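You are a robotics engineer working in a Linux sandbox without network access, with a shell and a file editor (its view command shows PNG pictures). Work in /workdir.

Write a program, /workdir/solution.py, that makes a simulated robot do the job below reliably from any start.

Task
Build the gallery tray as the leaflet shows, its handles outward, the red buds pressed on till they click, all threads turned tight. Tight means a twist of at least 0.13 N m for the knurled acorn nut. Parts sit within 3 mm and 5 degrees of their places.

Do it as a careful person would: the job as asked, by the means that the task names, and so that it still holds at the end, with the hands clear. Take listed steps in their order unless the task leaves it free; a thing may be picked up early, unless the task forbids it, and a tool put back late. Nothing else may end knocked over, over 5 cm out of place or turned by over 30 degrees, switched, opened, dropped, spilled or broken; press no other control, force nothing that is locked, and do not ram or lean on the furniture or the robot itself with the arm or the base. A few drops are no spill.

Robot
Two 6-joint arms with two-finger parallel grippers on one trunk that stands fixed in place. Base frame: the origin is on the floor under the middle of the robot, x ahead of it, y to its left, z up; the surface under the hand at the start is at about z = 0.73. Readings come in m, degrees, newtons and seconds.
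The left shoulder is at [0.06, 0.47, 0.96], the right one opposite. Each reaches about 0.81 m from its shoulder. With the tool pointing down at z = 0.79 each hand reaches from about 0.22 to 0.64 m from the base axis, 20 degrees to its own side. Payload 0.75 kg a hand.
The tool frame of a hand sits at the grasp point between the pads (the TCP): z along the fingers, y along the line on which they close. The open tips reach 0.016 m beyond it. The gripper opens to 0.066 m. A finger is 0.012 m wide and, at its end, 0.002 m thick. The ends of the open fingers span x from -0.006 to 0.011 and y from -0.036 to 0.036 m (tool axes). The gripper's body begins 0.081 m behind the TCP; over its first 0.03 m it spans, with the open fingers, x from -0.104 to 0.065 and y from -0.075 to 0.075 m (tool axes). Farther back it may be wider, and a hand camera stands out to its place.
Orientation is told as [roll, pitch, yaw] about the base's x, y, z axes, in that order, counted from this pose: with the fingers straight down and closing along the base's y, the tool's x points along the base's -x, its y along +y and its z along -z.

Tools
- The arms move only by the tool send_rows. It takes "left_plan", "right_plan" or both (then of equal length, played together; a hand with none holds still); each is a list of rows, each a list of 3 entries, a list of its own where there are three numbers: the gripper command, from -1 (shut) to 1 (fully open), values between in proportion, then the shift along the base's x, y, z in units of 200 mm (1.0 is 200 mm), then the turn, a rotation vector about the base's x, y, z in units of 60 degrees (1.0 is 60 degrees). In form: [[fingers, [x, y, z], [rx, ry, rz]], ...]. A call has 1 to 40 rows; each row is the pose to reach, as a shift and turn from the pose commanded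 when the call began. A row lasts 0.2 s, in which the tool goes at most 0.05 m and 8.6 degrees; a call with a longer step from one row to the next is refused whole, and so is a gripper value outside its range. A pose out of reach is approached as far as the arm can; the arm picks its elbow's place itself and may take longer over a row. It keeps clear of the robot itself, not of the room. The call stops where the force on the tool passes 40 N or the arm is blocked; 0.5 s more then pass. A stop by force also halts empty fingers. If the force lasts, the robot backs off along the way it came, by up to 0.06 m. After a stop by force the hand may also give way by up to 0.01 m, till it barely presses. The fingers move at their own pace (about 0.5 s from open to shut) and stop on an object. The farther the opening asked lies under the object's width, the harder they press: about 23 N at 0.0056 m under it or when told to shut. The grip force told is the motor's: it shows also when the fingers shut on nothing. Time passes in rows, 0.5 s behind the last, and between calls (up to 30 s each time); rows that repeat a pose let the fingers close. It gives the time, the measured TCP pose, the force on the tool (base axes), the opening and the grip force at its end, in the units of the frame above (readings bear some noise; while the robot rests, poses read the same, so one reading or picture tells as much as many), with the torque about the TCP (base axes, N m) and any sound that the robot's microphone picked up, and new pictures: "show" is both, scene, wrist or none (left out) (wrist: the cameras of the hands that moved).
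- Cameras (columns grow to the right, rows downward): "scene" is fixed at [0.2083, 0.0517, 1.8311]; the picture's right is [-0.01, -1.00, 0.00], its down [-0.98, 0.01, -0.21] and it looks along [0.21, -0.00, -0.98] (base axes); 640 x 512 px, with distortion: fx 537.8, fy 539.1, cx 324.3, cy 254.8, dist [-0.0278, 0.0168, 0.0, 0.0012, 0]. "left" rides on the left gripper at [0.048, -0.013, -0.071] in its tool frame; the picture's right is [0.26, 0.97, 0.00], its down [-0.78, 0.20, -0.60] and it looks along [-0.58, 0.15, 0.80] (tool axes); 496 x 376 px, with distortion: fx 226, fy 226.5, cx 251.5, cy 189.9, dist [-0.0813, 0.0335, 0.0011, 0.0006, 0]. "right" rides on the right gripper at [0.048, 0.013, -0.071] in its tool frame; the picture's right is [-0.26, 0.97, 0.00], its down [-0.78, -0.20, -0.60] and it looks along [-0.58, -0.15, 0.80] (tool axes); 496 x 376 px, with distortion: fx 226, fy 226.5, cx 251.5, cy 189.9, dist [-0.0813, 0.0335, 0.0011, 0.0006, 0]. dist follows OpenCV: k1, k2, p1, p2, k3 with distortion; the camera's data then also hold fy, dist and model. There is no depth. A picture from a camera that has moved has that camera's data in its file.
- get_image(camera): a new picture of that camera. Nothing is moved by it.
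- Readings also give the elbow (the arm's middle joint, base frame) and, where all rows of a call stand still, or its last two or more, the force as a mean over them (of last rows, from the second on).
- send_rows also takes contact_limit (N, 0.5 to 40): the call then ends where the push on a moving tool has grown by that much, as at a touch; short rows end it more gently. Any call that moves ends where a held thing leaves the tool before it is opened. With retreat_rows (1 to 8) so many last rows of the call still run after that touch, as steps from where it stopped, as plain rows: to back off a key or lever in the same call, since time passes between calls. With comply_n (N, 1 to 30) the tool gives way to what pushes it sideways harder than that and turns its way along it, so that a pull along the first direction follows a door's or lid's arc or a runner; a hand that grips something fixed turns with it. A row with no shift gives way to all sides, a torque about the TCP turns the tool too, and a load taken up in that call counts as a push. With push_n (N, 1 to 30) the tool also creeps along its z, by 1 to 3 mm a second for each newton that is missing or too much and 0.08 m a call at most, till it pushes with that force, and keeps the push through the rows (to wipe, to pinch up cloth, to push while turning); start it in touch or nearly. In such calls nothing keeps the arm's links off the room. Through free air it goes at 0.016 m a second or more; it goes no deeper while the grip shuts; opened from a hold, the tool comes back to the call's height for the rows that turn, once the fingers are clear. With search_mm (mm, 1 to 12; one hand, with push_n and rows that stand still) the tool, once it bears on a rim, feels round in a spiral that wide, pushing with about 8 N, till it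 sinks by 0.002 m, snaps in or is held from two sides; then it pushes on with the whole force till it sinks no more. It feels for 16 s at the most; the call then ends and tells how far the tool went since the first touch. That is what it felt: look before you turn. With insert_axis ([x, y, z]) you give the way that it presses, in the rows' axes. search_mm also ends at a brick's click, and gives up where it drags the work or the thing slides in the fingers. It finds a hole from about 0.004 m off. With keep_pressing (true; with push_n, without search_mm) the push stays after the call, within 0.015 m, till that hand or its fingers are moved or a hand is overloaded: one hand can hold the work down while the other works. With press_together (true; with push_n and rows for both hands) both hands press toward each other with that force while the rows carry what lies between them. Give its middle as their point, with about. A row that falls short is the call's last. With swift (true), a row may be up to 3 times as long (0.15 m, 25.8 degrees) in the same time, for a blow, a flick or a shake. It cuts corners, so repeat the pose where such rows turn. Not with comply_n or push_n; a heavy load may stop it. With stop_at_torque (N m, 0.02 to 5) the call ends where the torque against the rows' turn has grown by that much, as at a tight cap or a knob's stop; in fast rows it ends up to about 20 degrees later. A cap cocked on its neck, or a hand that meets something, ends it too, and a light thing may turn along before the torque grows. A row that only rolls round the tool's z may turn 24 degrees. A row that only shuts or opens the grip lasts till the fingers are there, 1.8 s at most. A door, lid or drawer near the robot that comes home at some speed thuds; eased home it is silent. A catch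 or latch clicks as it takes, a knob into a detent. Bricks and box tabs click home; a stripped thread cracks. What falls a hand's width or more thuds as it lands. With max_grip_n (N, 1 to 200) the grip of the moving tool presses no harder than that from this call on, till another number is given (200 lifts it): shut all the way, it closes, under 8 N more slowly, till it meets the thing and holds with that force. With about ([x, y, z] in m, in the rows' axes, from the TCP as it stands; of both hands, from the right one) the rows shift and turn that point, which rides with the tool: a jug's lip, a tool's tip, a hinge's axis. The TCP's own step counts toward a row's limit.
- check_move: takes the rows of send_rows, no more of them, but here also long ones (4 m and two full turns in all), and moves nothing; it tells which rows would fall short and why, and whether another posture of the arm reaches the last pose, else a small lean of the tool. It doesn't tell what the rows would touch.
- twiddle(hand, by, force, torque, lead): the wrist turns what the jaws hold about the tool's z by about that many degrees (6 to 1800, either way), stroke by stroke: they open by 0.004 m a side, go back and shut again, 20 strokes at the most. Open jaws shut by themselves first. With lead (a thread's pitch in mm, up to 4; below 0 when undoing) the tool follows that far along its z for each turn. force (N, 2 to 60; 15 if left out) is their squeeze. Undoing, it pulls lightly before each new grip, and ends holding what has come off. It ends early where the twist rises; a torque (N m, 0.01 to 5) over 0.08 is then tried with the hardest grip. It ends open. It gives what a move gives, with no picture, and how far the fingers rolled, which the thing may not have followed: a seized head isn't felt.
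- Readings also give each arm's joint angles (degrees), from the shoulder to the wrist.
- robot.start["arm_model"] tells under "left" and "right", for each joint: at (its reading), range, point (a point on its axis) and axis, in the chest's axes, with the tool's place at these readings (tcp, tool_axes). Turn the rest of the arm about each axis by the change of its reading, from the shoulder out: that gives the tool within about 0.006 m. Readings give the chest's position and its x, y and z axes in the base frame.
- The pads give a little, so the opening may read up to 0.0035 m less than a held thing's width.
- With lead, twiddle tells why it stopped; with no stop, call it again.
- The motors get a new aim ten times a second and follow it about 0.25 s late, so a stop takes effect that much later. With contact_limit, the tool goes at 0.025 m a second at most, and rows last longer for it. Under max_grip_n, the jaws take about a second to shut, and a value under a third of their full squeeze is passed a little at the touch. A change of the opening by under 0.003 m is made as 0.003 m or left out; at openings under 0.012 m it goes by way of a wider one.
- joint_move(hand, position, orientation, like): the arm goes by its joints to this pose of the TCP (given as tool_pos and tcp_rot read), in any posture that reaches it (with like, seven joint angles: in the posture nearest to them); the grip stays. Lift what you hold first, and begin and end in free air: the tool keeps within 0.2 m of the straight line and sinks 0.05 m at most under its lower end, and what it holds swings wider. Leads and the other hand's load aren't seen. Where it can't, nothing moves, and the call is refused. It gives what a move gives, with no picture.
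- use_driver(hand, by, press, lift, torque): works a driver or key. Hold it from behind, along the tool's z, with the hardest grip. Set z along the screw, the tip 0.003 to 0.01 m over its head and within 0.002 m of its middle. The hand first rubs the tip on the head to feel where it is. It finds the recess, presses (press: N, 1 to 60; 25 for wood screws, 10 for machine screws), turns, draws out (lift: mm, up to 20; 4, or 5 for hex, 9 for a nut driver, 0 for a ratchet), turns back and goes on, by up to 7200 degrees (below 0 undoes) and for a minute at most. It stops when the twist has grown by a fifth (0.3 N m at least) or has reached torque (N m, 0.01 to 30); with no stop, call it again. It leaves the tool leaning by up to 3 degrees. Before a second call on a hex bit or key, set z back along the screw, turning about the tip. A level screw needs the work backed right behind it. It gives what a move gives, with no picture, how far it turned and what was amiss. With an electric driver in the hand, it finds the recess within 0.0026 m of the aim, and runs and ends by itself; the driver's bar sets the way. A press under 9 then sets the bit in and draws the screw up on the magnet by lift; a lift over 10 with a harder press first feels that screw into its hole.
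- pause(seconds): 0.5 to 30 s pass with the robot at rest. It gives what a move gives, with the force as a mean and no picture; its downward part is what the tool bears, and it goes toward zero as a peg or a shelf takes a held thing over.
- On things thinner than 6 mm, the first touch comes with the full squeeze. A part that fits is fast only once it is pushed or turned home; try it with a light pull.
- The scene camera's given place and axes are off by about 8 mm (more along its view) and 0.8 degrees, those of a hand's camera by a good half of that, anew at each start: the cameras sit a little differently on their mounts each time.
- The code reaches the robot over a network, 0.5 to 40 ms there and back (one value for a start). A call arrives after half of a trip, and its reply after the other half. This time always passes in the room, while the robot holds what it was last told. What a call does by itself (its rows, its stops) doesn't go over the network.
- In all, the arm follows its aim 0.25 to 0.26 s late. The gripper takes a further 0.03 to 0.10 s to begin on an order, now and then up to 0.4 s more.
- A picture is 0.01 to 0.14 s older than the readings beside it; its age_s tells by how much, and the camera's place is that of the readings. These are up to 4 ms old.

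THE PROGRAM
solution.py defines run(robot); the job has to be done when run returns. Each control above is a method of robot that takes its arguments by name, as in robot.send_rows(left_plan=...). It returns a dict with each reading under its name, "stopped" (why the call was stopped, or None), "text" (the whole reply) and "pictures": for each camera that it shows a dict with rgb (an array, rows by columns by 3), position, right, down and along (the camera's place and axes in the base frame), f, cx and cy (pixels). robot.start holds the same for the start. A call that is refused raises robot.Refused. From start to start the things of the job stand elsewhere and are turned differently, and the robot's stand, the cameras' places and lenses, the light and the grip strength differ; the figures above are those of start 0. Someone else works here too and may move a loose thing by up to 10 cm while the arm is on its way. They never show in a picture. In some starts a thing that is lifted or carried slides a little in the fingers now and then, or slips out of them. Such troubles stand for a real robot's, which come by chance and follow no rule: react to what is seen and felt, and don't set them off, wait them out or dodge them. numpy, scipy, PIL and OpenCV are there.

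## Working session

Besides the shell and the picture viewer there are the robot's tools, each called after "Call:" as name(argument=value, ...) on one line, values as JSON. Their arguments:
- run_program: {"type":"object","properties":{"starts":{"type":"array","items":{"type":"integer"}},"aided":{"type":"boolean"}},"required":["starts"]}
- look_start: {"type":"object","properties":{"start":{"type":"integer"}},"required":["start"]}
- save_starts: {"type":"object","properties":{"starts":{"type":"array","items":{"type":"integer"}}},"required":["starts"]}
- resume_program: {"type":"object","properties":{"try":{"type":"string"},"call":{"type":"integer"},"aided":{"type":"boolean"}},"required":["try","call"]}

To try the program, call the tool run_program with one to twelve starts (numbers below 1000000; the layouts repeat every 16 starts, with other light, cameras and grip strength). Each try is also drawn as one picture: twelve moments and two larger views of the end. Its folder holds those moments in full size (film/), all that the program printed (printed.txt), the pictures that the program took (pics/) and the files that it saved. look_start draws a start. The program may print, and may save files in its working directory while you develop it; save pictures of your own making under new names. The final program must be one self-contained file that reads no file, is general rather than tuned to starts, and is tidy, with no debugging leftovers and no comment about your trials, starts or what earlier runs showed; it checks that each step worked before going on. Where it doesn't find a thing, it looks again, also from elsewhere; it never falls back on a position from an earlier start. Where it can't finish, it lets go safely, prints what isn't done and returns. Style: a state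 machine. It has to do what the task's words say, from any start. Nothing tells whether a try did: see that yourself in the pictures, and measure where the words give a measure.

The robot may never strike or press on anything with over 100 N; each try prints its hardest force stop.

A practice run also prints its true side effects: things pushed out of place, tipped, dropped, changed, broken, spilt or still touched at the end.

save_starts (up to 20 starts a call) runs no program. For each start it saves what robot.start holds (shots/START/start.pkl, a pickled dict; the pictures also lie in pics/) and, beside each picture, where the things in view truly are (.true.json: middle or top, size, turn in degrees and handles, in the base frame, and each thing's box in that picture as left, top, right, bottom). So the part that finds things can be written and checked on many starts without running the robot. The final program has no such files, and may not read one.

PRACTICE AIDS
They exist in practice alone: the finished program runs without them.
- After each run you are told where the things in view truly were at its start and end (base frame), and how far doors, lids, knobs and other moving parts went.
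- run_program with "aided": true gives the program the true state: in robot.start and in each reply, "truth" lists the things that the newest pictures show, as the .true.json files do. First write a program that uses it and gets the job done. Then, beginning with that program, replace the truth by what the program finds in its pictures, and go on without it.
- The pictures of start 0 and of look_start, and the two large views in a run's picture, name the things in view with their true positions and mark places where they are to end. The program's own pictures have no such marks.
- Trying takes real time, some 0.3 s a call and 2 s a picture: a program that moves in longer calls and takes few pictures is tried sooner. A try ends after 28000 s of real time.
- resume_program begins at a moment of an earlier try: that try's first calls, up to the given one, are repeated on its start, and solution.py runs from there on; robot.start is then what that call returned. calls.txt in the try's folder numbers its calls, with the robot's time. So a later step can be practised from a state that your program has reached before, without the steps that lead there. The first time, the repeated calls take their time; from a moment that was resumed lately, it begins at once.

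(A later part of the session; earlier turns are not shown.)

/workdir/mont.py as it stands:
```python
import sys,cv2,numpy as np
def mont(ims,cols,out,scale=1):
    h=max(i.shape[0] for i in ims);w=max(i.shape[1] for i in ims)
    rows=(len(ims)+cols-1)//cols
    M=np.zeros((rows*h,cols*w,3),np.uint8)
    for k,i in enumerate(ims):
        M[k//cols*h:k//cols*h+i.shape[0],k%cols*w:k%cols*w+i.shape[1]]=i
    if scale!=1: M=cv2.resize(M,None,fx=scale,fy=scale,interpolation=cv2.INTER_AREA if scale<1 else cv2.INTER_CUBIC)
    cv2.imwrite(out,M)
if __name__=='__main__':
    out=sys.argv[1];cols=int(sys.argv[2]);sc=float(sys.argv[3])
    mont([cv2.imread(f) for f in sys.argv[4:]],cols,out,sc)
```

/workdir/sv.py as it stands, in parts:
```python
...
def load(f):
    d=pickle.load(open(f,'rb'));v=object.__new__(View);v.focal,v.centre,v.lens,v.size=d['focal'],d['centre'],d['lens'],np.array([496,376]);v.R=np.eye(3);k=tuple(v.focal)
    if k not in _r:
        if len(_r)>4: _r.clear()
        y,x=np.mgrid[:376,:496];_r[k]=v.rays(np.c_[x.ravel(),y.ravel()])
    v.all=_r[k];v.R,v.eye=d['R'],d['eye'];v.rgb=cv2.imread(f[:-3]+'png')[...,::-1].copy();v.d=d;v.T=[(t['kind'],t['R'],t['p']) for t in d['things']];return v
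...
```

```bash
cd /workdir; cat src/h_job.py
```

```text
# ---------------------------------------------------------------- the job

NUT_OPENING = 26 * MM
# The point of the tool that is set on the nut's axis, at the height of its seat.
NUT_HOLD = np.array([1, 0, 23.2]) * MM
PITCH, THREAD = 1 * MM, 6 * MM
FREE_TURN = 2090 * DEG
# Twists (N m) as the wrist reads them, which is with about 0.075 of its own friction.
FIRM, TIGHT, AMPLY_TIGHT = .18, .225, .27


class Job:
    """The state machine. Each state does one piece of work, checks it and names the next state."""

    STEPS = ('baluster', 'rail', 'handle', 'nut', 'rosette', 'bud')
    PATIENCE = {'survey': 3, 'make_room': 22, 'plate': 6, 'draw': 14, 'baluster': 34, 'rail': 10, 'handle': 14,
                'nut': 34, 'rosette': 16, 'bud': 20, 'check': 4}

    def __init__(self, robot):
        self.worker, self.seats, self.state, self.visits = Worker(robot), tray_seats(), 'survey', Counter()
        self.world, self.planner, self.hand = self.worker.world, self.worker.planner, self.worker.left

    def run(self):
        try:
            while self.state != 'done':
                self.step()
        except Stuck as reason:
            print(f'Giving up: {reason}.')
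        finally:
            self.finish()

    def step(self):
        self.visits[self.state] += 1
        self.worker.subject = None
        if self.visits[self.state] > self.PATIENCE[self.state]:
            raise Stuck(f'the step "{self.state}" does not work out')
        try:
            if self.state != 'survey' and not self.world.known('frame'):
                self.worker.find('frame')
                self.state = 'draw' if self.seats[0].done else self.state
            self.state = self.assemble(self.state) if self.state in self.STEPS else getattr(self, self.state)()
        except (Setback, ValueError) as setback:
            print(f'Setback in step "{self.state}": {setback}.')
            if self.worker.subject:
                self.worker.subject.failures += 1
            self.recover()

    def recover(self):
        for _ in range(3):
            try:
                return self.worker.free_hands()
            except (Setback, ValueError) as setback:
                print(f'Setback while freeing the hands: {setback}.')

    def finish(self):
        if self.state != 'done':
            self.recover()
        for hand in self.world.hands:
            try:
                self.worker.park(hand)
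            except Setback as setback:
                print(f'The {hand.side} hand could not be parked: {setback}.')
        missing = Counter(seat.kind for seat in self.seats if not seat.done)
        print('Not done: ' + ', '.join(f'{count} x {kind}' for kind, count in missing.items()) if missing else
              'The tray is built.')

    def open_seats(self, kind):
        return [seat for seat in self.seats if seat.kind == kind and not seat.done]

    def vacant_seats(self, kind):
        return [seat for seat in self.seats if seat.kind == kind and not seat.part]

    def survey(self):
        self.worker.survey()
        self.worker.search(lambda: all(len(self.world.known(kind)) >= count for kind, count in COUNT.items()),
                           self.world.mat.p)
        for rail in self.world.known('rail'):
            self.planner.kept_free['battens'] = rail.cloud()
        return 'make_room'

    def cleared(self, purpose, outline):
        """Whether nothing lies within an outline that is to be kept free; else one thing is taken out of it."""
        self.planner.kept_free[purpose] = outline
        blockers = [thing for thing in self.planner.blockers(outline) if thing.failures < 3]
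        if blockers:
            kind = blockers[0].kind
            self.worker.transfer([thing for thing in blockers if thing.kind == kind], self.planner.handy(kind))
            self.worker.subject.failures += self.worker.subject in self.planner.blockers(outline)
        return not blockers

    def make_room(self):
        """Sets the frame where it can take the plate, and clears the way on from there."""
        frame = self.worker.frame
        R, p = self.planner.staging_place(frame)
        place = (R, p) if self.planner.stud_span(R, p) < STUD_REACH else self.planner.building_place((R, p))
        self.planner.kept_free['rail'] = self.planner.relay_place(place)
        if not self.cleared('way', self.planner.way((R, p), place)):
            return 'make_room'
        if self.planner.takes_plate(frame):
            return 'plate'
        haul = self.planner.haul(self.hand, frame.p)
        if haul.any() and not self.cleared('way', np.r_[frame.cloud(), frame.cloud() + 1.3 * haul]):
            return 'make_room'
        self.worker.transfer([frame], lambda axes, middles: 25 * np.linalg.norm(middles - p, axis=1)
                             + 4 * abs(axes[:, 0] @ R[:, 1]))
        self.worker.inspect(frame.p, 1)
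        return 'make_room'

    def plate(self):
        if not self.planner.takes_plate(self.worker.frame):
            return 'make_room'
        self.mount_large('plate')
        return 'draw' if self.seats[0].done else 'plate'

    def draw(self):
        """Draws frame and plate to where the left hand reaches every stud from straight above."""
        frame = self.worker.frame
        if self.planner.workable(frame):
            self.planner.kept_free['way'] = self.planner.way(frame.pose())
            return self.STEPS[0]
        place = self.planner.building_place(frame.pose())
        if self.cleared('way', self.planner.way(frame.pose(), place)):
            self.worker.drag(self.seats[0].part, *place)
        return 'draw'

    def assemble(self, kind):
        for seat in self.seats:
            if seat.unchecked and seat.part:
                self.confirm(seat, self.worker.look_at(seat.part, 0))
        if not self.open_seats(kind):
            return (*self.STEPS, 'check')[self.STEPS.index(kind) + 1]
        if not self.planner.workable(self.worker.frame):
            return 'draw'
        seat = min(self.open_seats(kind), key=lambda s: s.failures - 1.5 * bool(s.part))
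        if seat.part:
            (self.tighten if kind == 'nut' else self.press_on_top)(seat)
        else:
            (self.mount_small if kind in RADIUS else self.mount_large)(kind)
        return kind

    def ready_part(self, kind):
        """A part that the left hand can take and mount, and its goals; if there is none, one is moved nearer."""
        def goals(_):
            return self.planner.seat_goals(self.worker.frame, self.vacant_seats(kind))

        parts = self.worker.find(kind)
        plans = [(self.planner.best_pick(t, [self.hand], self.planner.grips(t, True), goals(t)), t) for t in parts]
        cost, part = min(((plan[0] + t.failures if plan else np.inf, t) for plan, t in plans), key=lambda e: e[0])
        if cost < 2.2 + .3 * self.visits[kind] / COUNT[kind] or kind == 'plate' and cost < np.inf:
            return part, goals
        if kind != 'rail' or self.cleared('rail', self.planner.relay_place(self.worker.frame.pose())):
            self.worker.transfer(parts, self.planner.handy(kind))
        return None, None

    def note_seated(self, kind):
        for thing in self.world.loose(kind):
            for seat in self.open_seats(kind):
                if self.worker.seated(thing, seat):
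                    self.worker.attach(thing, seat)
                    self.planner.kept_free.pop(kind, None)
                    return True
        return False

    def mount_large(self, kind):
        worker = self.worker
        worker.find(kind)
        if self.note_seated(kind):
            return
        part, goals = self.ready_part(kind)
        if not part:
            return
        worker.pick(part, [self.hand], True, goals)
        fitting = worker.mount(self.open_seats(kind))
        fitting.push_home()
        self.hand.caught = False
        worker.let_go(self.hand, 6 * MM, .06)
        fitting.look()
        if not self.note_seated(kind):
            worker.inspect(part.p - .03 * UP, 2)
            if not self.note_seated(kind):
                raise Setback(f'the {kind} is not down on its seat')

    def look_on_seats(self, kind):
        """Whether a small part that is missing turns out to be on one of its seats."""
        for seat in self.vacant_seats(kind):
            self.worker.attach(self.world.add(kind, *self.worker.frame.pose(), doubt(0, 0, 0, 0)), seat)
            seat.part.loosen(doubt(0, 3 * (not seat.fast), 0, 0))
            try:
                fit = self.worker.look_at(seat.part, self.visits[kind])
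            except Setback:
                fit = None
            if fit and fit.size > 12 and fit.share > .6:
                seat.turned = FREE_TURN
                return True
            self.vacate(seat)
        return False

    def vacate(self, seat):
        self.world.forget(seat.part)
        seat.part, seat.fast = None, seat.kind not in ('nut', 'bud')

    def mount_small(self, kind):
        if not self.world.loose(kind) and self.look_on_seats(kind):
            return
        part, goals = self.ready_part(kind)
        if not part:
            return
        hand, worker = self.hand, self.worker
        worker.pick(part, [hand], True, goals)
        hand.clicks = 0
        fitting = worker.mount(self.vacant_seats(kind))
        seat, part = fitting.seat, hand.held
        try:
            if kind == 'nut':
                seat.turned, seat.firm_strokes = hand.joints[5] + STROKE, 0
                hand.roll(seat.turned)
            elif kind == 'bud':
                seat.fast = self.press_till_click((14, 20))
            else:
                fitting.push_home()
            hand.relax()
        finally:
            hand.held, hand.caught, seat.unchecked = None, False, True
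            worker.attach(part, seat)
        if kind == 'nut':
            part.own_p = part.own_p + (THREAD - PITCH) * UP
            self.tighten(seat)
        else:
            self.leave(seat)

    def press_till_click(self, depths):
        for depth in depths:
            if not self.hand.clicks:
                self.hand.press(depth * MM)
        return self.hand.clicks > 0

    def confirm(self, seat, fit):
        """Opens a seat again if its part is missed in this fit and then from two more sides."""
        for count in range(3):
            if count:
                fit = self.worker.look_at(seat.part, count)
            if not fit or fit.size < 12 or fit.present > .2:
                seat.unchecked = False
                return
        self.vacate(seat)
        raise Setback(f'the {seat.kind} is not on its stud')

    def leave(self, seat):
        """Lets go of a small part on its seat and checks from above that it is there."""
        self.worker.let_go(self.hand, 7 * MM, max(seat.top - seat.p[2], HEIGHT[seat.kind]) + .015)
        self.confirm(seat, self.worker.look(self.hand).get(seat.part))

    def regrip(self, seat):
        """Turns the open fingers back, above the handle's loop, and shuts them on the nut."""
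        hand, worker = self.hand, self.worker

        def pose():
            R, p = worker.frame.R @ DOWN, worker.frame.p + worker.frame.R @ seat.p
            R = R @ rot_z(hand.solve(R, p)[5] - STROKE)
            return R, p - R @ NUT_HOLD, p

        R, p, base = pose()
        hand.work_fingers(NUT_OPENING)
        if norm(hand.p - p) < .012:
            hand.go((hand.R, np.r_[p[:2], p[2] + 9 * MM], .006))
        else:
            worker.use(hand)
            worker.travel(hand, R @ rot_z(20 * DEG), p + .022 * UP)
        hand.roll(hand.joints[5] - STROKE)
        seat.part.loosen(doubt(0, .7, 0, 0))
        worker.frame.loosen(doubt(.6, 0, 0, .3))
        worker.look(hand)
        R, p, base = pose()
        hand.settle(R, p + 8 * MM * UP, 3 * MM, 2)
        hand.line_up(NUT_HOLD[None], base[None], .6 * MM)
        hand.sink(p[2], firmly=True)
        if hand.p[2] > p[2] + 3 * MM:
            raise Setback('the fingers do not get down beside the nut')
        hand.work_fingers(None)

    def tighten(self, seat):
        """Turns a nut that is on its thread: in whole strokes while it must run free, then by steps till tight."""
        hand, nut = self.hand, seat.part
        for _ in range(12):
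            self.regrip(seat)
            if hand.opening < 14 * MM:
                break
            start, turned = hand.joints[5], seat.turned
            seat.turned = max(turned, FREE_TURN)
            if turned < FREE_TURN - 15 * DEG:
                hand.roll(min(start + STROKE, FREE_TURN - turned))
            peak, firm_steps = hand.twist, 0
            while hand.joints[5] > 5 * DEG - STROKE and peak < AMPLY_TIGHT and firm_steps < 3:
                firm_steps += peak > FIRM
                hand.roll(min((12 if hand.twist < FIRM - .03 else 5) * DEG, hand.joints[5] + STROKE), 6 * DEG)
                peak = max(peak, hand.twist)
            seat.turned = turned + start - hand.joints[5]
            nut.own_p = np.r_[nut.own_p[:2], seat.p[2] + max(THREAD - PITCH * seat.turned / (2 * np.pi), 0)]
            seat.firm_strokes += firm_steps == 3
            seat.fast = peak > AMPLY_TIGHT or firm_steps == 3 and peak > TIGHT or seat.firm_strokes > 2
            if seat.fast:
                break
        self.leave(seat)

    def press_on_top(self, seat):
        """Presses a bud that stands on its stud with the shut fingers till it clicks."""
        hand, frame = self.hand, self.worker.frame
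        goals = self.planner.seat_goals(frame, [seat])
        own_p = TIP + UP * (HEIGHT['bud'] + 3 * MM)
        _, R, p, _ = self.planner.best_goal(hand, DOWN, own_p, 0, goals, hand.joints, Obstacles([]))
        if R is None:
            raise Setback('the bud is out of reach')
        self.worker.use(hand)
        hand.set_grip(None)
        self.worker.travel(hand, R, p + 5 * MM * UP)
        hand.line_up(TIP[None], (p + R @ TIP)[None], .6 * MM)
        hand.clicks, seat.failures = 0, seat.failures + 1
        hand.sink(p[2] - 6 * MM)
        seat.fast = self.press_till_click((14, 22, 30))
        hand.go((R, p + 6 * MM * UP, .008))
        hand.set_grip(.03)
        self.leave(seat)

    def check(self):
        """Looks at the parts that hold the tray together once more."""
        for seat in self.seats:
            if seat.kind in ('nut', 'bud') and seat.part:
                self.confirm(seat, self.worker.look_at(seat.part, 0))
        return 'done' if all(seat.done for seat in self.seats) else 'nut'


def run(robot):
    Job(robot).run()
```

```bash
cd /workdir; cat dev.py d2.py sv.py; ls runs/038_start45/ck | tr '\n' ' '; ls runs/038_start53/ck | tr '\n' ' '
```

```text
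"""development harness around core.Job: trace, snapshots for labelling, checkpoints"""
import os,sys,pickle,time,traceback,json,io,copy
os.environ['OMP_NUM_THREADS']=os.environ['OPENBLAS_NUM_THREADS']='1'
sys.path.insert(0,'/workdir')
import numpy as np,cv2,core
from core import *
np.set_printoptions(linewidth=200,suppress=True,precision=1)
NAME={'frame':'frame','plate':'plate','rail':'rail','handle':'handle','baluster':'balu','nut':'knur','rosette':'rose','bud':'enam'}
class Halt(BaseException): pass
class Proxy:
    def __init__(s,robot,cfg): s.r,s.start,s.Refused,s.n,s.t,s.truth,s.cfg,s.depth=robot,robot.start,robot.Refused,0,robot.start.get('t',0),[],cfg,0;s.f=open('trace.txt','w',buffering=1);s.t0=s.t;s.rows=[]
    def log(s,*a): print(f'{s.n:4d} {s.t:6.1f}','  '*s.depth+' '.join(str(x) for x in a),file=s.f)
    def send_rows(s,**k):
        if s.t-s.t0>s.cfg.get('seconds',1e9): raise Halt('time')
        s.n+=1;r=s.r.send_rows(**k);s.t=r['t'];h='left' if 'left_plan' in k else 'right';s.last=r
        s.rows.append((s.n,k,{a:b for a,b in r.items() if a not in('pictures','truth','text')}))
        if r['stopped'] or 'heard' in r['text']: s.log('!!',r['stopped'],[l for l in r['text'].split('\n') if 'heard' in l])
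        return r
    def joint_move(s,**k):
        s.n+=1;r=s.r.joint_move(**k);s.t=r['t'];s.last=r;s.log('joint_move',k['hand'],r['stopped'],r[k['hand']+'_tool_pos'],r[k['hand']+'_tcp_rot']);s.rows.append((s.n,k,{a:b for a,b in r.items() if a not in('pictures','truth','text')}));return r
    def get_image(s,**k):
        s.n+=1;r=s.r.get_image(**k);s.truth=r.get('truth',[]);s.pic=r['pictures'][k['camera']];return r
def versus(t,truth):
    c=t.p+t.R@((CLOUDS[t.kind].min(0)+CLOUDS[t.kind].max(0))/2);L=[u for u in truth if NAME.get(t.kind,'?') in u['name']]
    if L:
        u=min(L,key=lambda u:norm(u['centre']-c));d=(c-u['centre'])*1e3
        if norm(d)<40: return f"{t.kind}{np.round(d,1)}t{tilt_of(t.R)/DEG:.0f}/{u['tilt']:.0f}"
    return f'{t.kind}?{np.round(c*1e3)}t{tilt_of(t.R)/DEG:.0f}'
def short(a):
    if isinstance(a,Thing): return f'{a.kind}@{np.round(a.p*1e3).astype(int)}'
    if isinstance(a,Hand): return a.side
    if isinstance(a,Seat): return f'seat-{a.kind}{np.round(a.p[:2]*1e3).astype(int)}'
    if isinstance(a,(list,tuple)): return '['+','.join(filter(None,map(short,a)))+']'
    if isinstance(a,np.ndarray): return str(np.round(a*1e3,1)) if a.shape==(3,) else ''
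    if isinstance(a,float): return '%.4g'%a
    return str(a) if isinstance(a,(int,str,bool,np.bool_)) else ''
PX=None
def wrap(cls,name,after=None):
    f=getattr(cls,name,None)
    if f is None or hasattr(f,'orig'): return
    def g(self,*a,**k):
        if not after: PX.log(name,short(a))
        PX.depth+=not after
        try: r=f(self,*a,**k)
        except Setback as e:
            if not getattr(e,'told',0): PX.log('SETBACK',e);e.told=1;checkpoint(JOB,'s')
            raise
        finally: PX.depth-=not after
        if after: after(self,a,k,r)
        elif isinstance(r,(bool,np.bool_)): PX.log(name,'->',r)
        return r
    g.orig=f;setattr(cls,name,g)
def after_go(h,a,k,r):
    R,p=a[-1][:2];F=np.array(PX.last[h.side+'_force'])
    PX.log('go',h.side[0],len(a),short(p),'miss',short(h.p-p),np.round(turn_of(h.R@R.T)/DEG,1),'T'*k.get('touching',0),'op%.1f'%(h.opening*1e3),'Fz%.0f'%F[2],'q',np.round(h.joints/DEG).astype(int))
def after_view(w,a,k,v):
    v.n,v.truth=PX.n,PX.truth
    if PX.cfg.get('snap',1): os.makedirs('snap',exist_ok=True);cv2.imwrite(f'snap/{v.n:04d}.png',PX.pic['rgb'][...,::-1])
def after_in(w,a,k,fits):
    v=a[0];W=w.world;Ts=[W.mat]+W.known()+v.hand.fingers
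    key=[t for t in fits if t.parent is v.hand and t.kind in COUNT or t.kind in('frame','plate','rail')]
    PX.log('look',v.hand.side[0],v.n,' '.join(f'{t.kind[:4]}{"*"*(t.parent is v.hand)}:{f.share:.2f}/{f.size:.0f}'+('' if f.taken else 'X')+(f'/s{f.strain:.0f}' if f.strain>15 else '') for t,f in fits.items() if t in key or not f.taken and f.size>15),'|',' '.join(versus(t,v.truth) for t in key if t.parent in W.hands or t.kind=='frame') if v.truth else '')
    if PX.cfg.get('snap',1):
        d=dict(n=v.n,side=v.hand.side,focal=v.focal,centre=v.centre,lens=v.lens,R=v.R,eye=v.eye,opening=v.opening,joints=v.joints,he=(v.hand.camera.own_R,v.hand.camera.own_p),state=JOB.state,truth=v.truth,errors=v.hand.errors.copy())
        with W.looking_back():
            W.enter(v);d['R'],d['eye']=v.R,v.eye
            d['things']=[dict(id=id(t),kind=t.kind,R=t.R,p=t.p,parent=None if not t.parent else getattr(t.parent,'side','frame'),fit=(fits[t].share,fits[t].size,fits[t].taken,fits[t].present) if t in fits else None) for t in Ts]
        pickle.dump(d,open(f'snap/{v.n:04d}.pkl','wb'))
def checkpoint(job,pre=''):
    w=job.worker;keep=w.robot,w.segmenter,w.views;w.robot=w.segmenter=w.left.robot=w.right.robot=None;w.views=[]
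    os.makedirs('ck',exist_ok=True);pickle.dump((job,PX.r.dump() if type(PX.r).__name__=='Mock' else None),open(f'ck/{pre}{PX.n:04d}.pkl','wb'))
    w.robot,w.segmenter,w.views=keep;w.left.robot=w.right.robot=w.robot
def run(robot,cfg=None):
    global PX,JOB
    cfg=cfg or json.load(open('/workdir/cfg.json'));PX=Proxy(robot,cfg);t0=time.time();c0=time.process_time()
    for n in 'survey search find post_watcher grasp pick let_go put_down transfer drag inspect mount attach free_hands lower'.split()+cfg.get('wrap',[]): wrap(Worker,n)
    for n in 'engage slip_on feel_in push_home'.split(): wrap(Fitting,n)
    for n in 'tighten press_on_top leave'.split(): wrap(Job,n)
    wrap(Hand,'go',after_go);wrap(Worker,'take_view',after_view);wrap(Worker,'take_in',after_in)
    wrap(Hand,'work_fingers',lambda h,a,k,r:PX.log('fingers',short(a),'-> %.1f'%(h.opening*1e3)))
    def landing(h,a,k,r):
        P=h.p+a[0]@h.R.T;J=h.levers(P)[:,:,1];m=P+J*((a[1]-P)[:,2].mean()/J[:,2].mean())-a[1];PX.log('line_up','%.1f'%(np.linalg.norm(m[:,:2],axis=1).max()*1e3),short(m.mean(0)),'h%.1f'%((P-a[1])[:,2].min()*1e3));h.lined=a[:2]
    def sunk(h,a,k,r):
        o,t=getattr(h,'lined',None) or (np.zeros((1,3)),h.p[None]);h.lined=None;PX.log('sink','%.1f'%(a[0]*1e3),'miss %.1f'%((h.p[2]-a[0])*1e3),'off',short((h.p+o@h.R.T-t).mean(0)),'op%.1f'%(h.opening*1e3),'Fz%.0f'%PX.last[h.side+'_force'][2])
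    wrap(Hand,'line_up',landing);wrap(Hand,'sink',sunk)
    wrap(Hand,'wiggle',lambda h,a,k,r:PX.log('wiggle','miss',short(h.p-a[1])))
    wrap(Hand,'roll',lambda h,a,k,r:PX.log('roll %.0f'%(a[0]/DEG),'q6 %.0f twist %.3f op %.1f'%(h.joints[5]/DEG,h.twist,h.opening*1e3),short(h.p)))
    wrap(World,'forget',lambda w,a,k,r:PX.log('forget',short(a)));wrap(World,'add',lambda w,a,k,r:PX.log('add',short(r),'t%.0f'%(tilt_of(r.R)/DEG)))
    if cfg.get('resume'):
        JOB=pickle.load(open(cfg['resume'],'rb'))[0];w=JOB.worker;w.robot=w.left.robot=w.right.robot=PX;w.segmenter=core.Segmenter();PX.n=int(cfg['resume'][-8:-4])
        if cfg.get('patch'): exec(cfg['patch'],dict(globals(),job=JOB))
    else: JOB=Job(PX)
    job=JOB;step=Job.step;S=[];rec=Job.recover;nset=[0]
    def mystep(self):
        if self.state in cfg.get('until',[]): raise Halt('until')
        if nset[0]>=cfg.get('setbacks',99): raise Halt('setbacks')
        checkpoint(self);PX.log('=====',self.state);S.append(f'{self.state[:4]}@{PX.n}');step(self)
    def myrec(self): nset[0]+=1;print(f'  (call {PX.n})');rec(self)
    Job.step,Job.recover=mystep,myrec
    try: job.run()
    except Halt as e: print('HALT',e);checkpoint(job)
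    except Exception: traceback.print_exc(file=sys.stdout);PX.log(traceback.format_exc())
    finally: Job.step,Job.recover=step,rec
    pickle.dump(PX.rows,open('rows.pkl','wb'))
    if cfg.get('steps',1): print(' '.join(S))
    print(f'state {job.state} calls {PX.n} sim {PX.t:.0f}s real {time.time()-t0:.0f}s cpu {time.process_time()-c0:.0f}s setbacks {nset[0]}')
    return job
from dev import *
import glob,__main__
class Obj: pass
class Arm: pass
__main__.Obj,__main__.Arm=Obj,Arm
def ld(f): 
    job=pickle.load(open(f,'rb'))[0];return job,job.world,job.planner,job.worker
if __name__=='__main__':
  for f in sys.argv[1:]:
    job,W,P,w=ld(f);t=W.known('plate')[0];h=w.left;goals=P.seat_goals(w.frame,job.open_seats('plate'));ob=P.obstacles(t)
    print(f,short(w.frame),heading(w.frame.R[:,0])/DEG,short(t),'effort',P.plate_effort(*w.frame.pose()))
    for g in P.grips(t,True):
        e=h.effort(g.R,g.p)
        if e==np.inf: continue
        out=[]
        for d in(1,12,23):
            R,p=drooped(*t.pose(),g.pad,d);Rs,ps,_=goals.tool_poses(g.R.T@R,(p-g.p)@g.R);k=np.argmin(P.span(ps))
            out.append('%.1f q%s/%d c%.1f'%(P.best_goal(h,g.R.T@R,(p-g.p)@g.R,g.hold,goals,h.solve(g.R,g.p),ob)[0],np.round(h.solve(Rs[k],ps[k])/DEG).astype(int)[1:],h.solve(Rs[k],ps[k]+goals.rise*UP)[2]/DEG,P.crowding(Rs[k],ps[k],g.hold+.006,ob.points,.001)))
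        print(short(g.pad),'%.1f %.1f %.1f'%(g.cost,e,P.crowding(g.R,P.off_the_floor(g).p,g.width,ob.points)),out)
"""sv.py run n... : snapshots with the believed outlines, and the CNN's labels"""
from dev import *
import mont,glob,types
PAL=np.array([[0,0,0],[60,60,60],[0,90,0],[255,220,150],[160,120,60],[255,0,255],[120,40,40],[255,140,0],[255,255,0],[150,150,0],[180,220,255],[70,100,160],[0,200,200],[0,0,255],[255,255,255],[255,170,200],[150,70,120],[0,255,0],[0,140,90],[200,255,120],[255,0,0],[130,0,60],[90,0,160]],'u1')
_r={}
def load(f):
    d=pickle.load(open(f,'rb'));v=object.__new__(View);v.focal,v.centre,v.lens,v.size=d['focal'],d['centre'],d['lens'],np.array([496,376]);v.R=np.eye(3);k=tuple(v.focal)
    if k not in _r:
        if len(_r)>4: _r.clear()
        y,x=np.mgrid[:376,:496];_r[k]=v.rays(np.c_[x.ravel(),y.ravel()])
    v.all=_r[k];v.R,v.eye=d['R'],d['eye'];v.rgb=cv2.imread(f[:-3]+'png')[...,::-1].copy();v.d=d;v.T=[(t['kind'],t['R'],t['p']) for t in d['things']];return v
def edges(rgb,L,s=1):
    im=cv2.resize(rgb,None,fx=s,fy=s,interpolation=cv2.INTER_CUBIC);L=cv2.resize(L,None,fx=s,fy=s,interpolation=0);e=np.zeros(L.shape,bool);e[1:]|=L[1:]!=L[:-1];e[:,1:]|=L[:,1:]!=L[:,:-1]
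    im[e]=(im[e]*.4+np.array([0,255,255])*.6).astype('u1');return im
if __name__=='__main__':
    run=sys.argv[1];mode=os.environ.get('M','oc');ims=[];seg=Segmenter();z=int(os.environ.get('Z',1))
    for n in sys.argv[2:]:
        r,n=n.split(':') if ':' in n else (run,n)
        v=load(f'runs/{r}/snap/{int(n):04d}.pkl');L=cast(v.T,v.eye,v.all@v.R.T)[1].reshape(376,496).astype('u1')
        for m in mode:
            im=edges(v.rgb,L,z) if m=='o' else cv2.resize(v.rgb,None,fx=z,fy=z,interpolation=cv2.INTER_CUBIC) if m=='r' else PAL[cv2.resize(seg(v.rgb),None,fx=2*z,fy=2*z).argmax(2)]
            if 'C' in os.environ: a,b,c,d=[int(x)*z for x in os.environ['C'].split(',')];im=im[b:d,a:c]
            im=im[...,::-1].copy();cv2.putText(im,n,(3,14),0,.5,(255,255,255));ims.append(im)
    mont.mont(ims,int(os.environ.get('W',4 if len(mode)==2 else 3)),'v/m.png')
0000.pkl 0028.pkl 0040.pkl 0053.pkl 0068.pkl 0089.pkl 0129.pkl 0149.pkl 0170.pkl 0193.pkl 0214.pkl 0236.pkl 0259.pkl 0280.pkl 0294.pkl 0321.pkl 0350.pkl 0361.pkl 0378.pkl 0407.pkl 0428.pkl s0066.pkl s0358.pkl s0426.pkl 0000.pkl 0028.pkl 0045.pkl 0057.pkl 0070.pkl 0084.pkl 0103.pkl 0119.pkl 0133.pkl 0172.pkl 0194.pkl 0216.pkl 0242.pkl 0253.pkl 0275.pkl 0298.pkl 0312.pkl 0334.pkl 0353.pkl 0375.pkl 0388.pkl 0407.pkl 0445.pkl 0473.pkl 0485.pkl 0502.pkl 0516.pkl 0528.pkl s0068.pkl s0250.pkl s0482.pkl s0500.pkl s0514.pkl s0526.pkl 
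```

```bash
cd /workdir; rm -f v/m.png; M=oc W=4 python sv.py 038_start45 409 417 038_start53:487 038_start53:500 430 038_start53:530; ./tt 038_start45 395 432 170
```

```text
 395 587.9 go l 1 [540.3 543.7 841.2] miss [-0.3 0.5 -1.3] [-0. 0.2 0.1] op18.2 Fz1
 396 587.9 look l 396 rail:0.37/8X hand*:0.79/197 | handle[-0.9 -1.3 0.6]t0/2
 396 587.9 slip_on [0]
 397 589.0 go l 1 [540.3 543.7 839.2] miss [-0.7 0.6 -0.2] [0.1 0.1 0.1] op18.2 Fz-1
 398 589.9 line_up 0.7 [-0.2 0.6 0. ] h4.3
 399 591.6 sink 825.2 miss 9.5 off [1.7 0.3 0.5] op18.2 Fz10
 400 591.6 look l 400 plat:0.13/24X rail:0.50/8 hand*:0.81/201 | handle[-1. -1.5 0.3]t0/2
 401 597.5 wiggle miss [-2.2 0.2 -6. ]
 402 597.5 look l 402 plat:0.78/46 rail:0.80/26 hand*:0.79/200 | handle[-0.7 -1.9 0.9]t1/2
 402 597.5 slip_on -> True
 402 597.5 engage -> True
 402 597.5 push_home []
 403 598.8 go l 1 [540.4 543.6 822.4] miss [0.1 0.5 2.1] [0.1 0. -0.1] T op18.2 Fz2
 404 600.1 go l 1 [540.4 543.6 815.9] miss [0. 0.4 3.9] [0. -0.2 0. ] T op18.2 Fz8
 405 601.0 fingers [0.0242] -> 24.0
 406 602.9 go l 1 [540.8 542.7 880.1] miss [0.8 -0.7 1.3] [-0.1 -0.3 -0.1] op24.3 Fz-4
 407 602.9 look l 407 plat:0.91/116 rail:0.90/143 fram:0.42/17X | frame[-0.3 0.4 0.1]t0/0
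 407 602.9 attach [handle@[538 544 803],seat-handle[112 0]]
 407 602.9 ===== handle
 408 604.8 go l 1 [453.5 533.4 899.2] miss [0.6 0.6 0.1] [-0.1 -0.4 0.3] op65.6 Fz-1
 409 604.8 look l 409 plat:0.83/189 rail:0.78/411 fram:0.66/34 balu:0.18/16X | frame[-0.5 0.6 0.1]t0/0
 409 604.8 add handle@[398 546 740] t0
 409 604.8 grasp [handle@[394 545 738],[left]]
 410 612.4 go l 2 [392.6 550.4 789.8] miss [0.4 -2.9 0.7] [-0.3 0.2 -0.4] op25.6 Fz1
 411 612.4 look l 411 hand:0.41/195X | 
 412 616.8 go l 3 [395.5 543.5 867.9] miss [-0.8 1. 0.5] [0. -0.1 0.1] op65.6 Fz2
 413 616.8 look l 413 plat:0.96/78 rail:0.72/90/s18 fram:0.00/14X hand:0.43/42X | frame[-0.2 0.5 0.1]t0/0
 414 620.5 go l 2 [357.4 568.8 791. ] miss [-0.1 1.1 0.1] [0.2 -0. 0.2] op27.8 Fz3
 415 620.5 look l 415 | 
 416 624.1 go l 3 [391.6 550.3 792.3] miss [0.2 0.6 0.2] [-0.2 0.1 -0.1] op24.6 Fz2
 417 624.1 look l 417 plat:0.00/15X hand:0.38/225X/s19 | 
 418 625.9 go l 1 [374.4 553.5 867.7] miss [0.1 0. 0.8] [0.1 -0. 0. ] op65.6 Fz-1
 419 625.9 look l 419 plat:1.00/181 | 
 420 627.7 go l 1 [392.5 550.6 797. ] miss [0.8 1.1 -0.7] [0.1 -0.2 0. ] op25.6 Fz1
 421 627.7 look l 421 plat:0.49/37X | 
 422 629.4 go l 1 [392.6 550.7 765.7] miss [0.3 0.5 -1.4] [0.2 -0. -0.2] op25.6 Fz1
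 423 630.3 line_up 0.0 [-0. -0. 0.] h3.4
 424 631.4 sink 760.7 miss 0.4 off [-0.2 -0.3 0.4] op25.6 Fz2
 425 632.3 fingers [] -> 18.9
 425 632.3 mount [[seat-handle[-112 0]]]
 425 632.3 engage []
 426 639.7 go l 3 [538.7 319.5 863.8] miss [-1.5 0.5 -2.2] [0.3 0.5 0.1] op6.7 Fz1
 426 639.7 SETBACK the handle slipped out of the fingers
 426 639.7 lower [left]
 426 639.7 forget [handle@[531 320 844]]
 427 640.6 fingers [0.0137] -> 13.4
 428 642.1 go l 1 [537.2 319.4 899.8] miss [-0.1 -0.5 0.7] [-0.1 -0.2 -0.1] op13.4 Fz-3
 428 642.1 ===== handle
 429 644.0 go l 1 [557.8 315.8 899.2] miss [0.1 -0. 0.5] [0. -0.1 -0. ] op65.9 Fz0
 430 644.0 look l 430 plat:0.25/232X/s17 rail:0.73/568/s23 fram:0.43/38X | frame[-0.1 0.5 0.1]t0/0
 430 644.0 add handle@[533 333 740] t0
 430 644.0 forget [handle@[538 332 748]]
 431 646.8 go l 1 [482.3 237.6 899.2] miss [-0.6 0.3 1.2] [-0.1 -0.2 0. ] op65.9 Fz-0
 432 646.8 look l 432 plat:0.89/208 rail:0.68/299 fram:0.34/26X balu:0.45/15X | frame[-0.2 0.3 0.1]t0/0
 432 646.8 add handle@[554 330 740] t0
 432 646.8 forget [handle@[554 330 740]]
```

View /workdir/v/m.png

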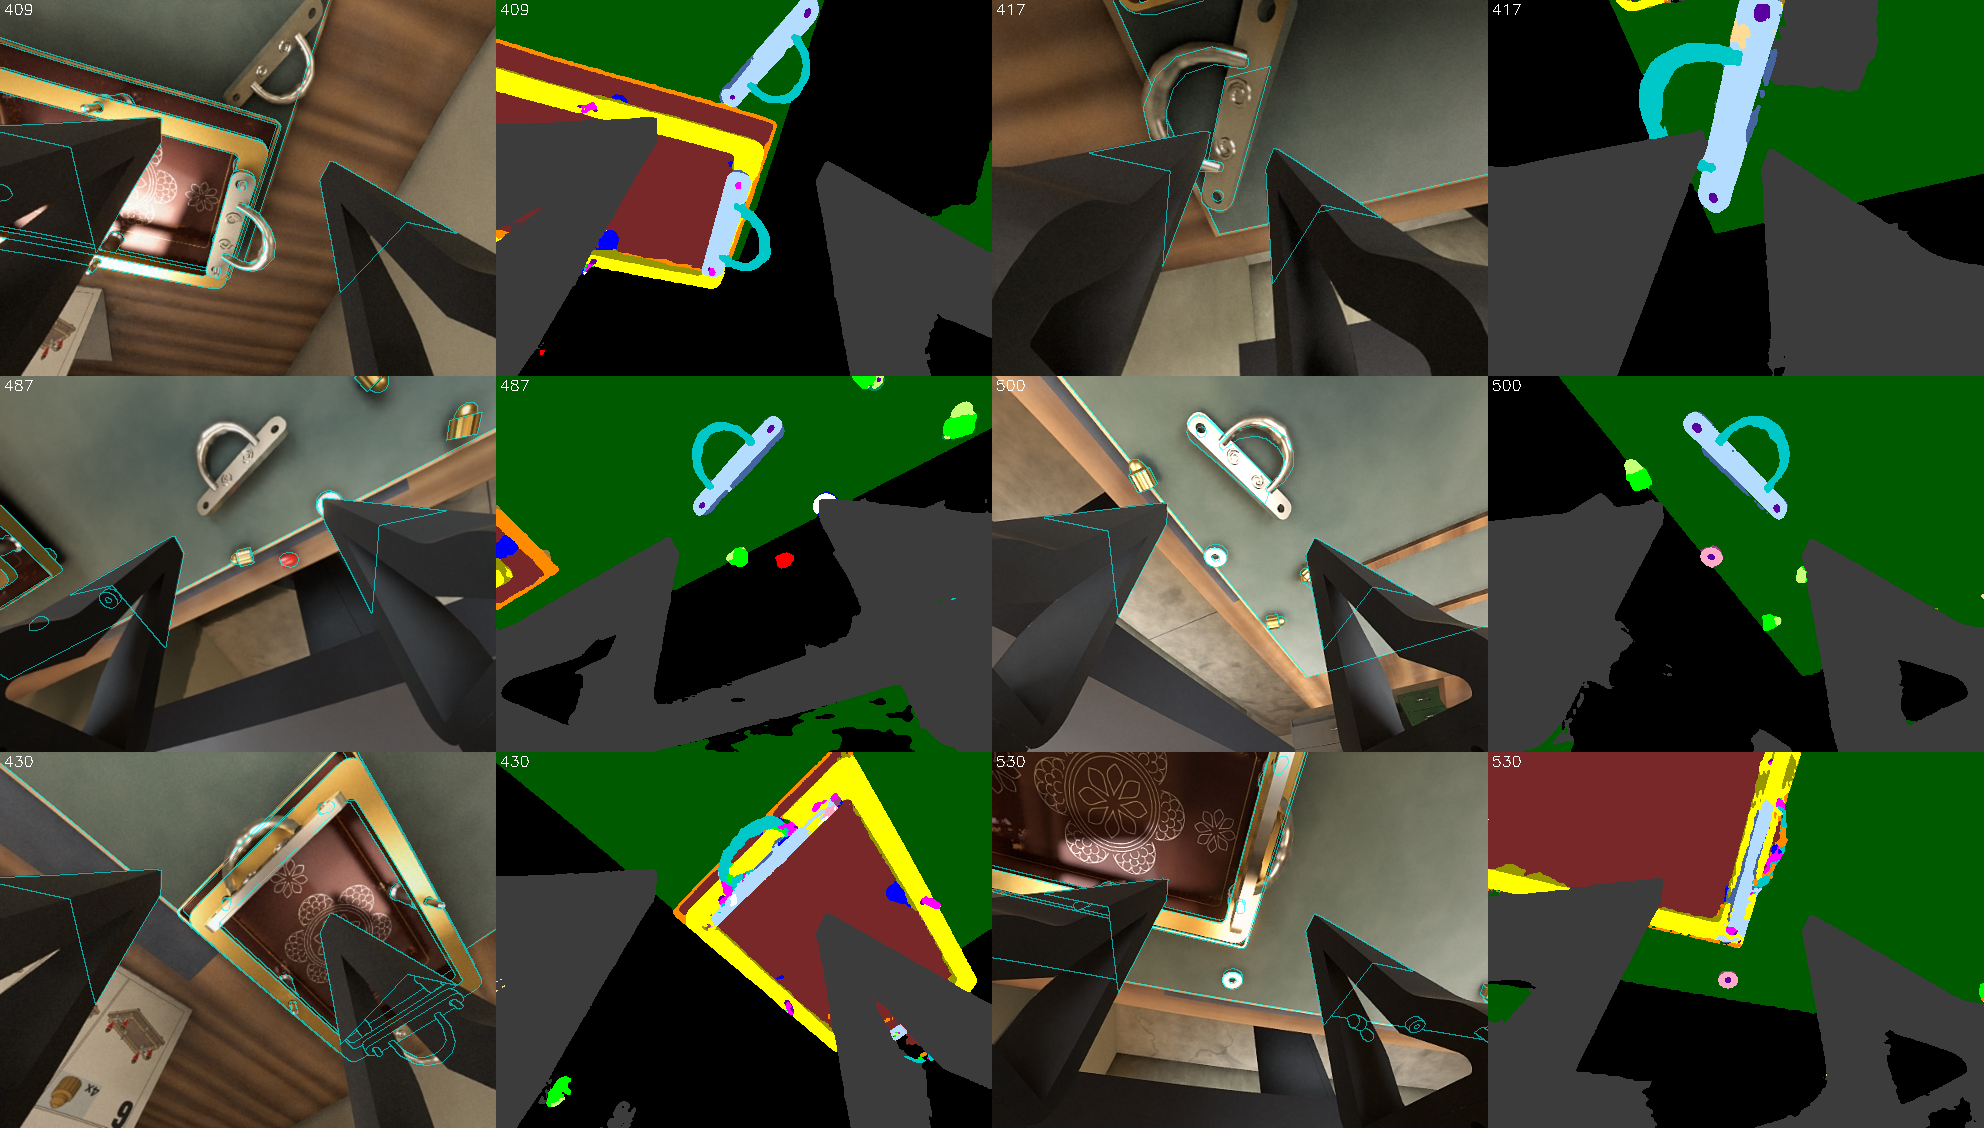

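```bash
cd /workdir; ./tt 038_start46 996 1050 150 | grep -v " go " | head -60; python - <<'E'
import pickle
for n in (1012,1026,1047):
    d=pickle.load(open(f'runs/038_start46/snap/{n:04d}.pkl','rb'))
    print(n,[(t['parent'],(t['p']-d['eye']).round(3),t['fit']) for t in d['things'] if t['kind']=='bud'])
E
cat ed.py; tail -2 v/w9.log
```

```text
 996 1443.0 look l 996 bud*:0.75/30 | bud?[378. 146. 771.]t1
 998 1445.3 joint_move left None [0.3836, 0.1534, 0.7657] [-2.8, 29.2, 48.1]
1000 1448.3 fingers [0.025] -> 24.5
1001 1449.9 ===== bud
1001 1449.9 grasp [bud@[380 145 740],[left]]
1003 1454.3 look l 1003 plat:0.81/69 fram:0.10/21X | frame[0.1 -0.8 0. ]t0/0
1006 1457.6 line_up 0.2 [-0.2 0.1 0. ] h5.2
1007 1458.7 sink 758.2 miss -1.3 off [0.1 0. -1.3] op28.9 Fz2
1008 1459.6 fingers [] -> 14.3
1008 1459.6 mount [[seat-bud[0 72]]]
1008 1459.6 engage []
1010 1464.5 look l 1010 plat:0.70/140 rail:0.85/170/s25 fram:0.62/8 nut:0.47/29X bud*:0.71/41 | frame[0.1 -0.8 0. ]t0/0 bud?[446. 435. 856.]t7
1012 1466.0 look l 1012 plat:0.82/129 rail:0.95/103 hand:0.00/20X bud*:0.69/44 | bud?[446. 436. 838.]t7
1012 1466.0 feel_in [0]
1014 1468.4 line_up 0.6 [-0.6 0.1 0. ] h3.4
1015 1469.7 sink 824.5 miss 5.8 off [-0.5 -1.1 0.8] op14.3 Fz10
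1018 1472.5 line_up 0.7 [-0.4 -0.6 0. ] h4.3
1019 1474.0 sink 824.3 miss 5.2 off [3.5 -2.6 0.1] op14.3 Fz5
1020 1479.7 wiggle miss [0.4 -4.7 -0.9]
1020 1479.7 feel_in -> True
1020 1479.7 engage -> True
1023 1484.2 attach [bud@[446 429 813],seat-bud[0 72]]
1023 1484.2 leave [seat-bud[0 72]]
1024 1485.2 fingers [0.0213] -> 21.3
1026 1486.7 look l 1026 plat:0.79/178 rail:0.83/210/s18 rose:0.19/49X bud:0.19/26X | 
1026 1486.7 ===== bud
1026 1486.7 press_on_top [seat-bud[0 72]]
1028 1488.9 line_up 0.7 [-0.6 0.4 0. ] h5.7
1029 1490.4 sink 843.3 miss 2.2 off [-1.4 0.8 -3.8] op0.0 Fz4
1033 1498.9 leave [seat-bud[0 72]]
1034 1499.8 fingers [0.007] -> 6.0
1036 1501.3 look l 1036 plat:0.81/116 rail:0.94/290 rose:0.16/44X bud:0.05/18X | 
1036 1501.3 ===== bud
1036 1501.3 press_on_top [seat-bud[0 72]]
1039 1504.6 line_up 0.2 [-0.1 -0.1 0. ] h5.3
1040 1506.2 sink 843.3 miss 0.9 off [-2.1 -0.1 -5.2] op0.0 Fz1
1044 1516.4 leave [seat-bud[0 72]]
1045 1517.3 fingers [0.007] -> 6.0
1047 1518.9 add bud@[376 371 748] t86
1047 1518.9 look l 1047 plat:0.80/108 rail:0.95/280 bud:0.00/19X | 
1049 1520.4 look l 1049 plat:0.97/143 rail:0.91/292 hand:0.26/40X nut:0.11/18X balu:0.41/16X | 
1049 1520.4 ===== bud
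1049 1520.4 press_on_top [seat-bud[0 72]]
1050 1522.1 line_up 0.6 [-0.5 -0.2 0. ] h6.4
1012 [('frame', array([ 0.122,  0.044, -0.104]), None), ('left', array([-0.023,  0.043, -0.086]), (np.float64(0.694666055529737), np.float64(43.71166512422899), np.True_, np.float64(1.0)))]
1026 [('frame', array([ 0.121,  0.05 , -0.123]), None), ('frame', array([-0.023,  0.049, -0.123]), (np.float64(0.19080681683798004), np.float64(26.15123421983495), np.False_, np.float64(0.6905795220953379)))]
1047 [('frame', array([ 0.123,  0.045, -0.153]), None), ('frame', array([-0.021,  0.044, -0.153]), (np.float64(0.0), np.float64(19.009581150321885), np.False_, np.float64(0.0))), (None, array([-0.091, -0.02 , -0.215]), None)]
def sub(f,a,b,n=1):
    f={'A':'src/e_arm.py','W':'src/d_world.py','P':'src/f_plan.py','G':'src/g_work.py','J':'src/h_job.py','V':'src/c_view.py','B':'src/b_models.py'}.get(f,f)
    s=open(f).read();assert s.count(a)>=1,(f,a);assert n!=1 or s.count(a)==1,(f,a,s.count(a));open(f,'w').write(s.replace(a,b))
def cut(f,a,z,b):
    f={'A':'src/e_arm.py','W':'src/d_world.py','P':'src/f_plan.py','G':'src/g_work.py','J':'src/h_job.py','V':'src/c_view.py','B':'src/b_models.py'}.get(f,f)
    s=open(f).read();assert s.count(a)==1,(f,a,s.count(a));i=s.index(a);j=s.index(z,i) if z else len(s);open(f,'w').write(s[:i]+b+s[j:])

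A,W,P,G,J,V,B='AWPGJVB'
5781 0.4 [0.4983 0.8144] 200 [87 65 33 16]
6550 0.45 [0.4713 0.825 ] 200 [95 50 29 27]
```

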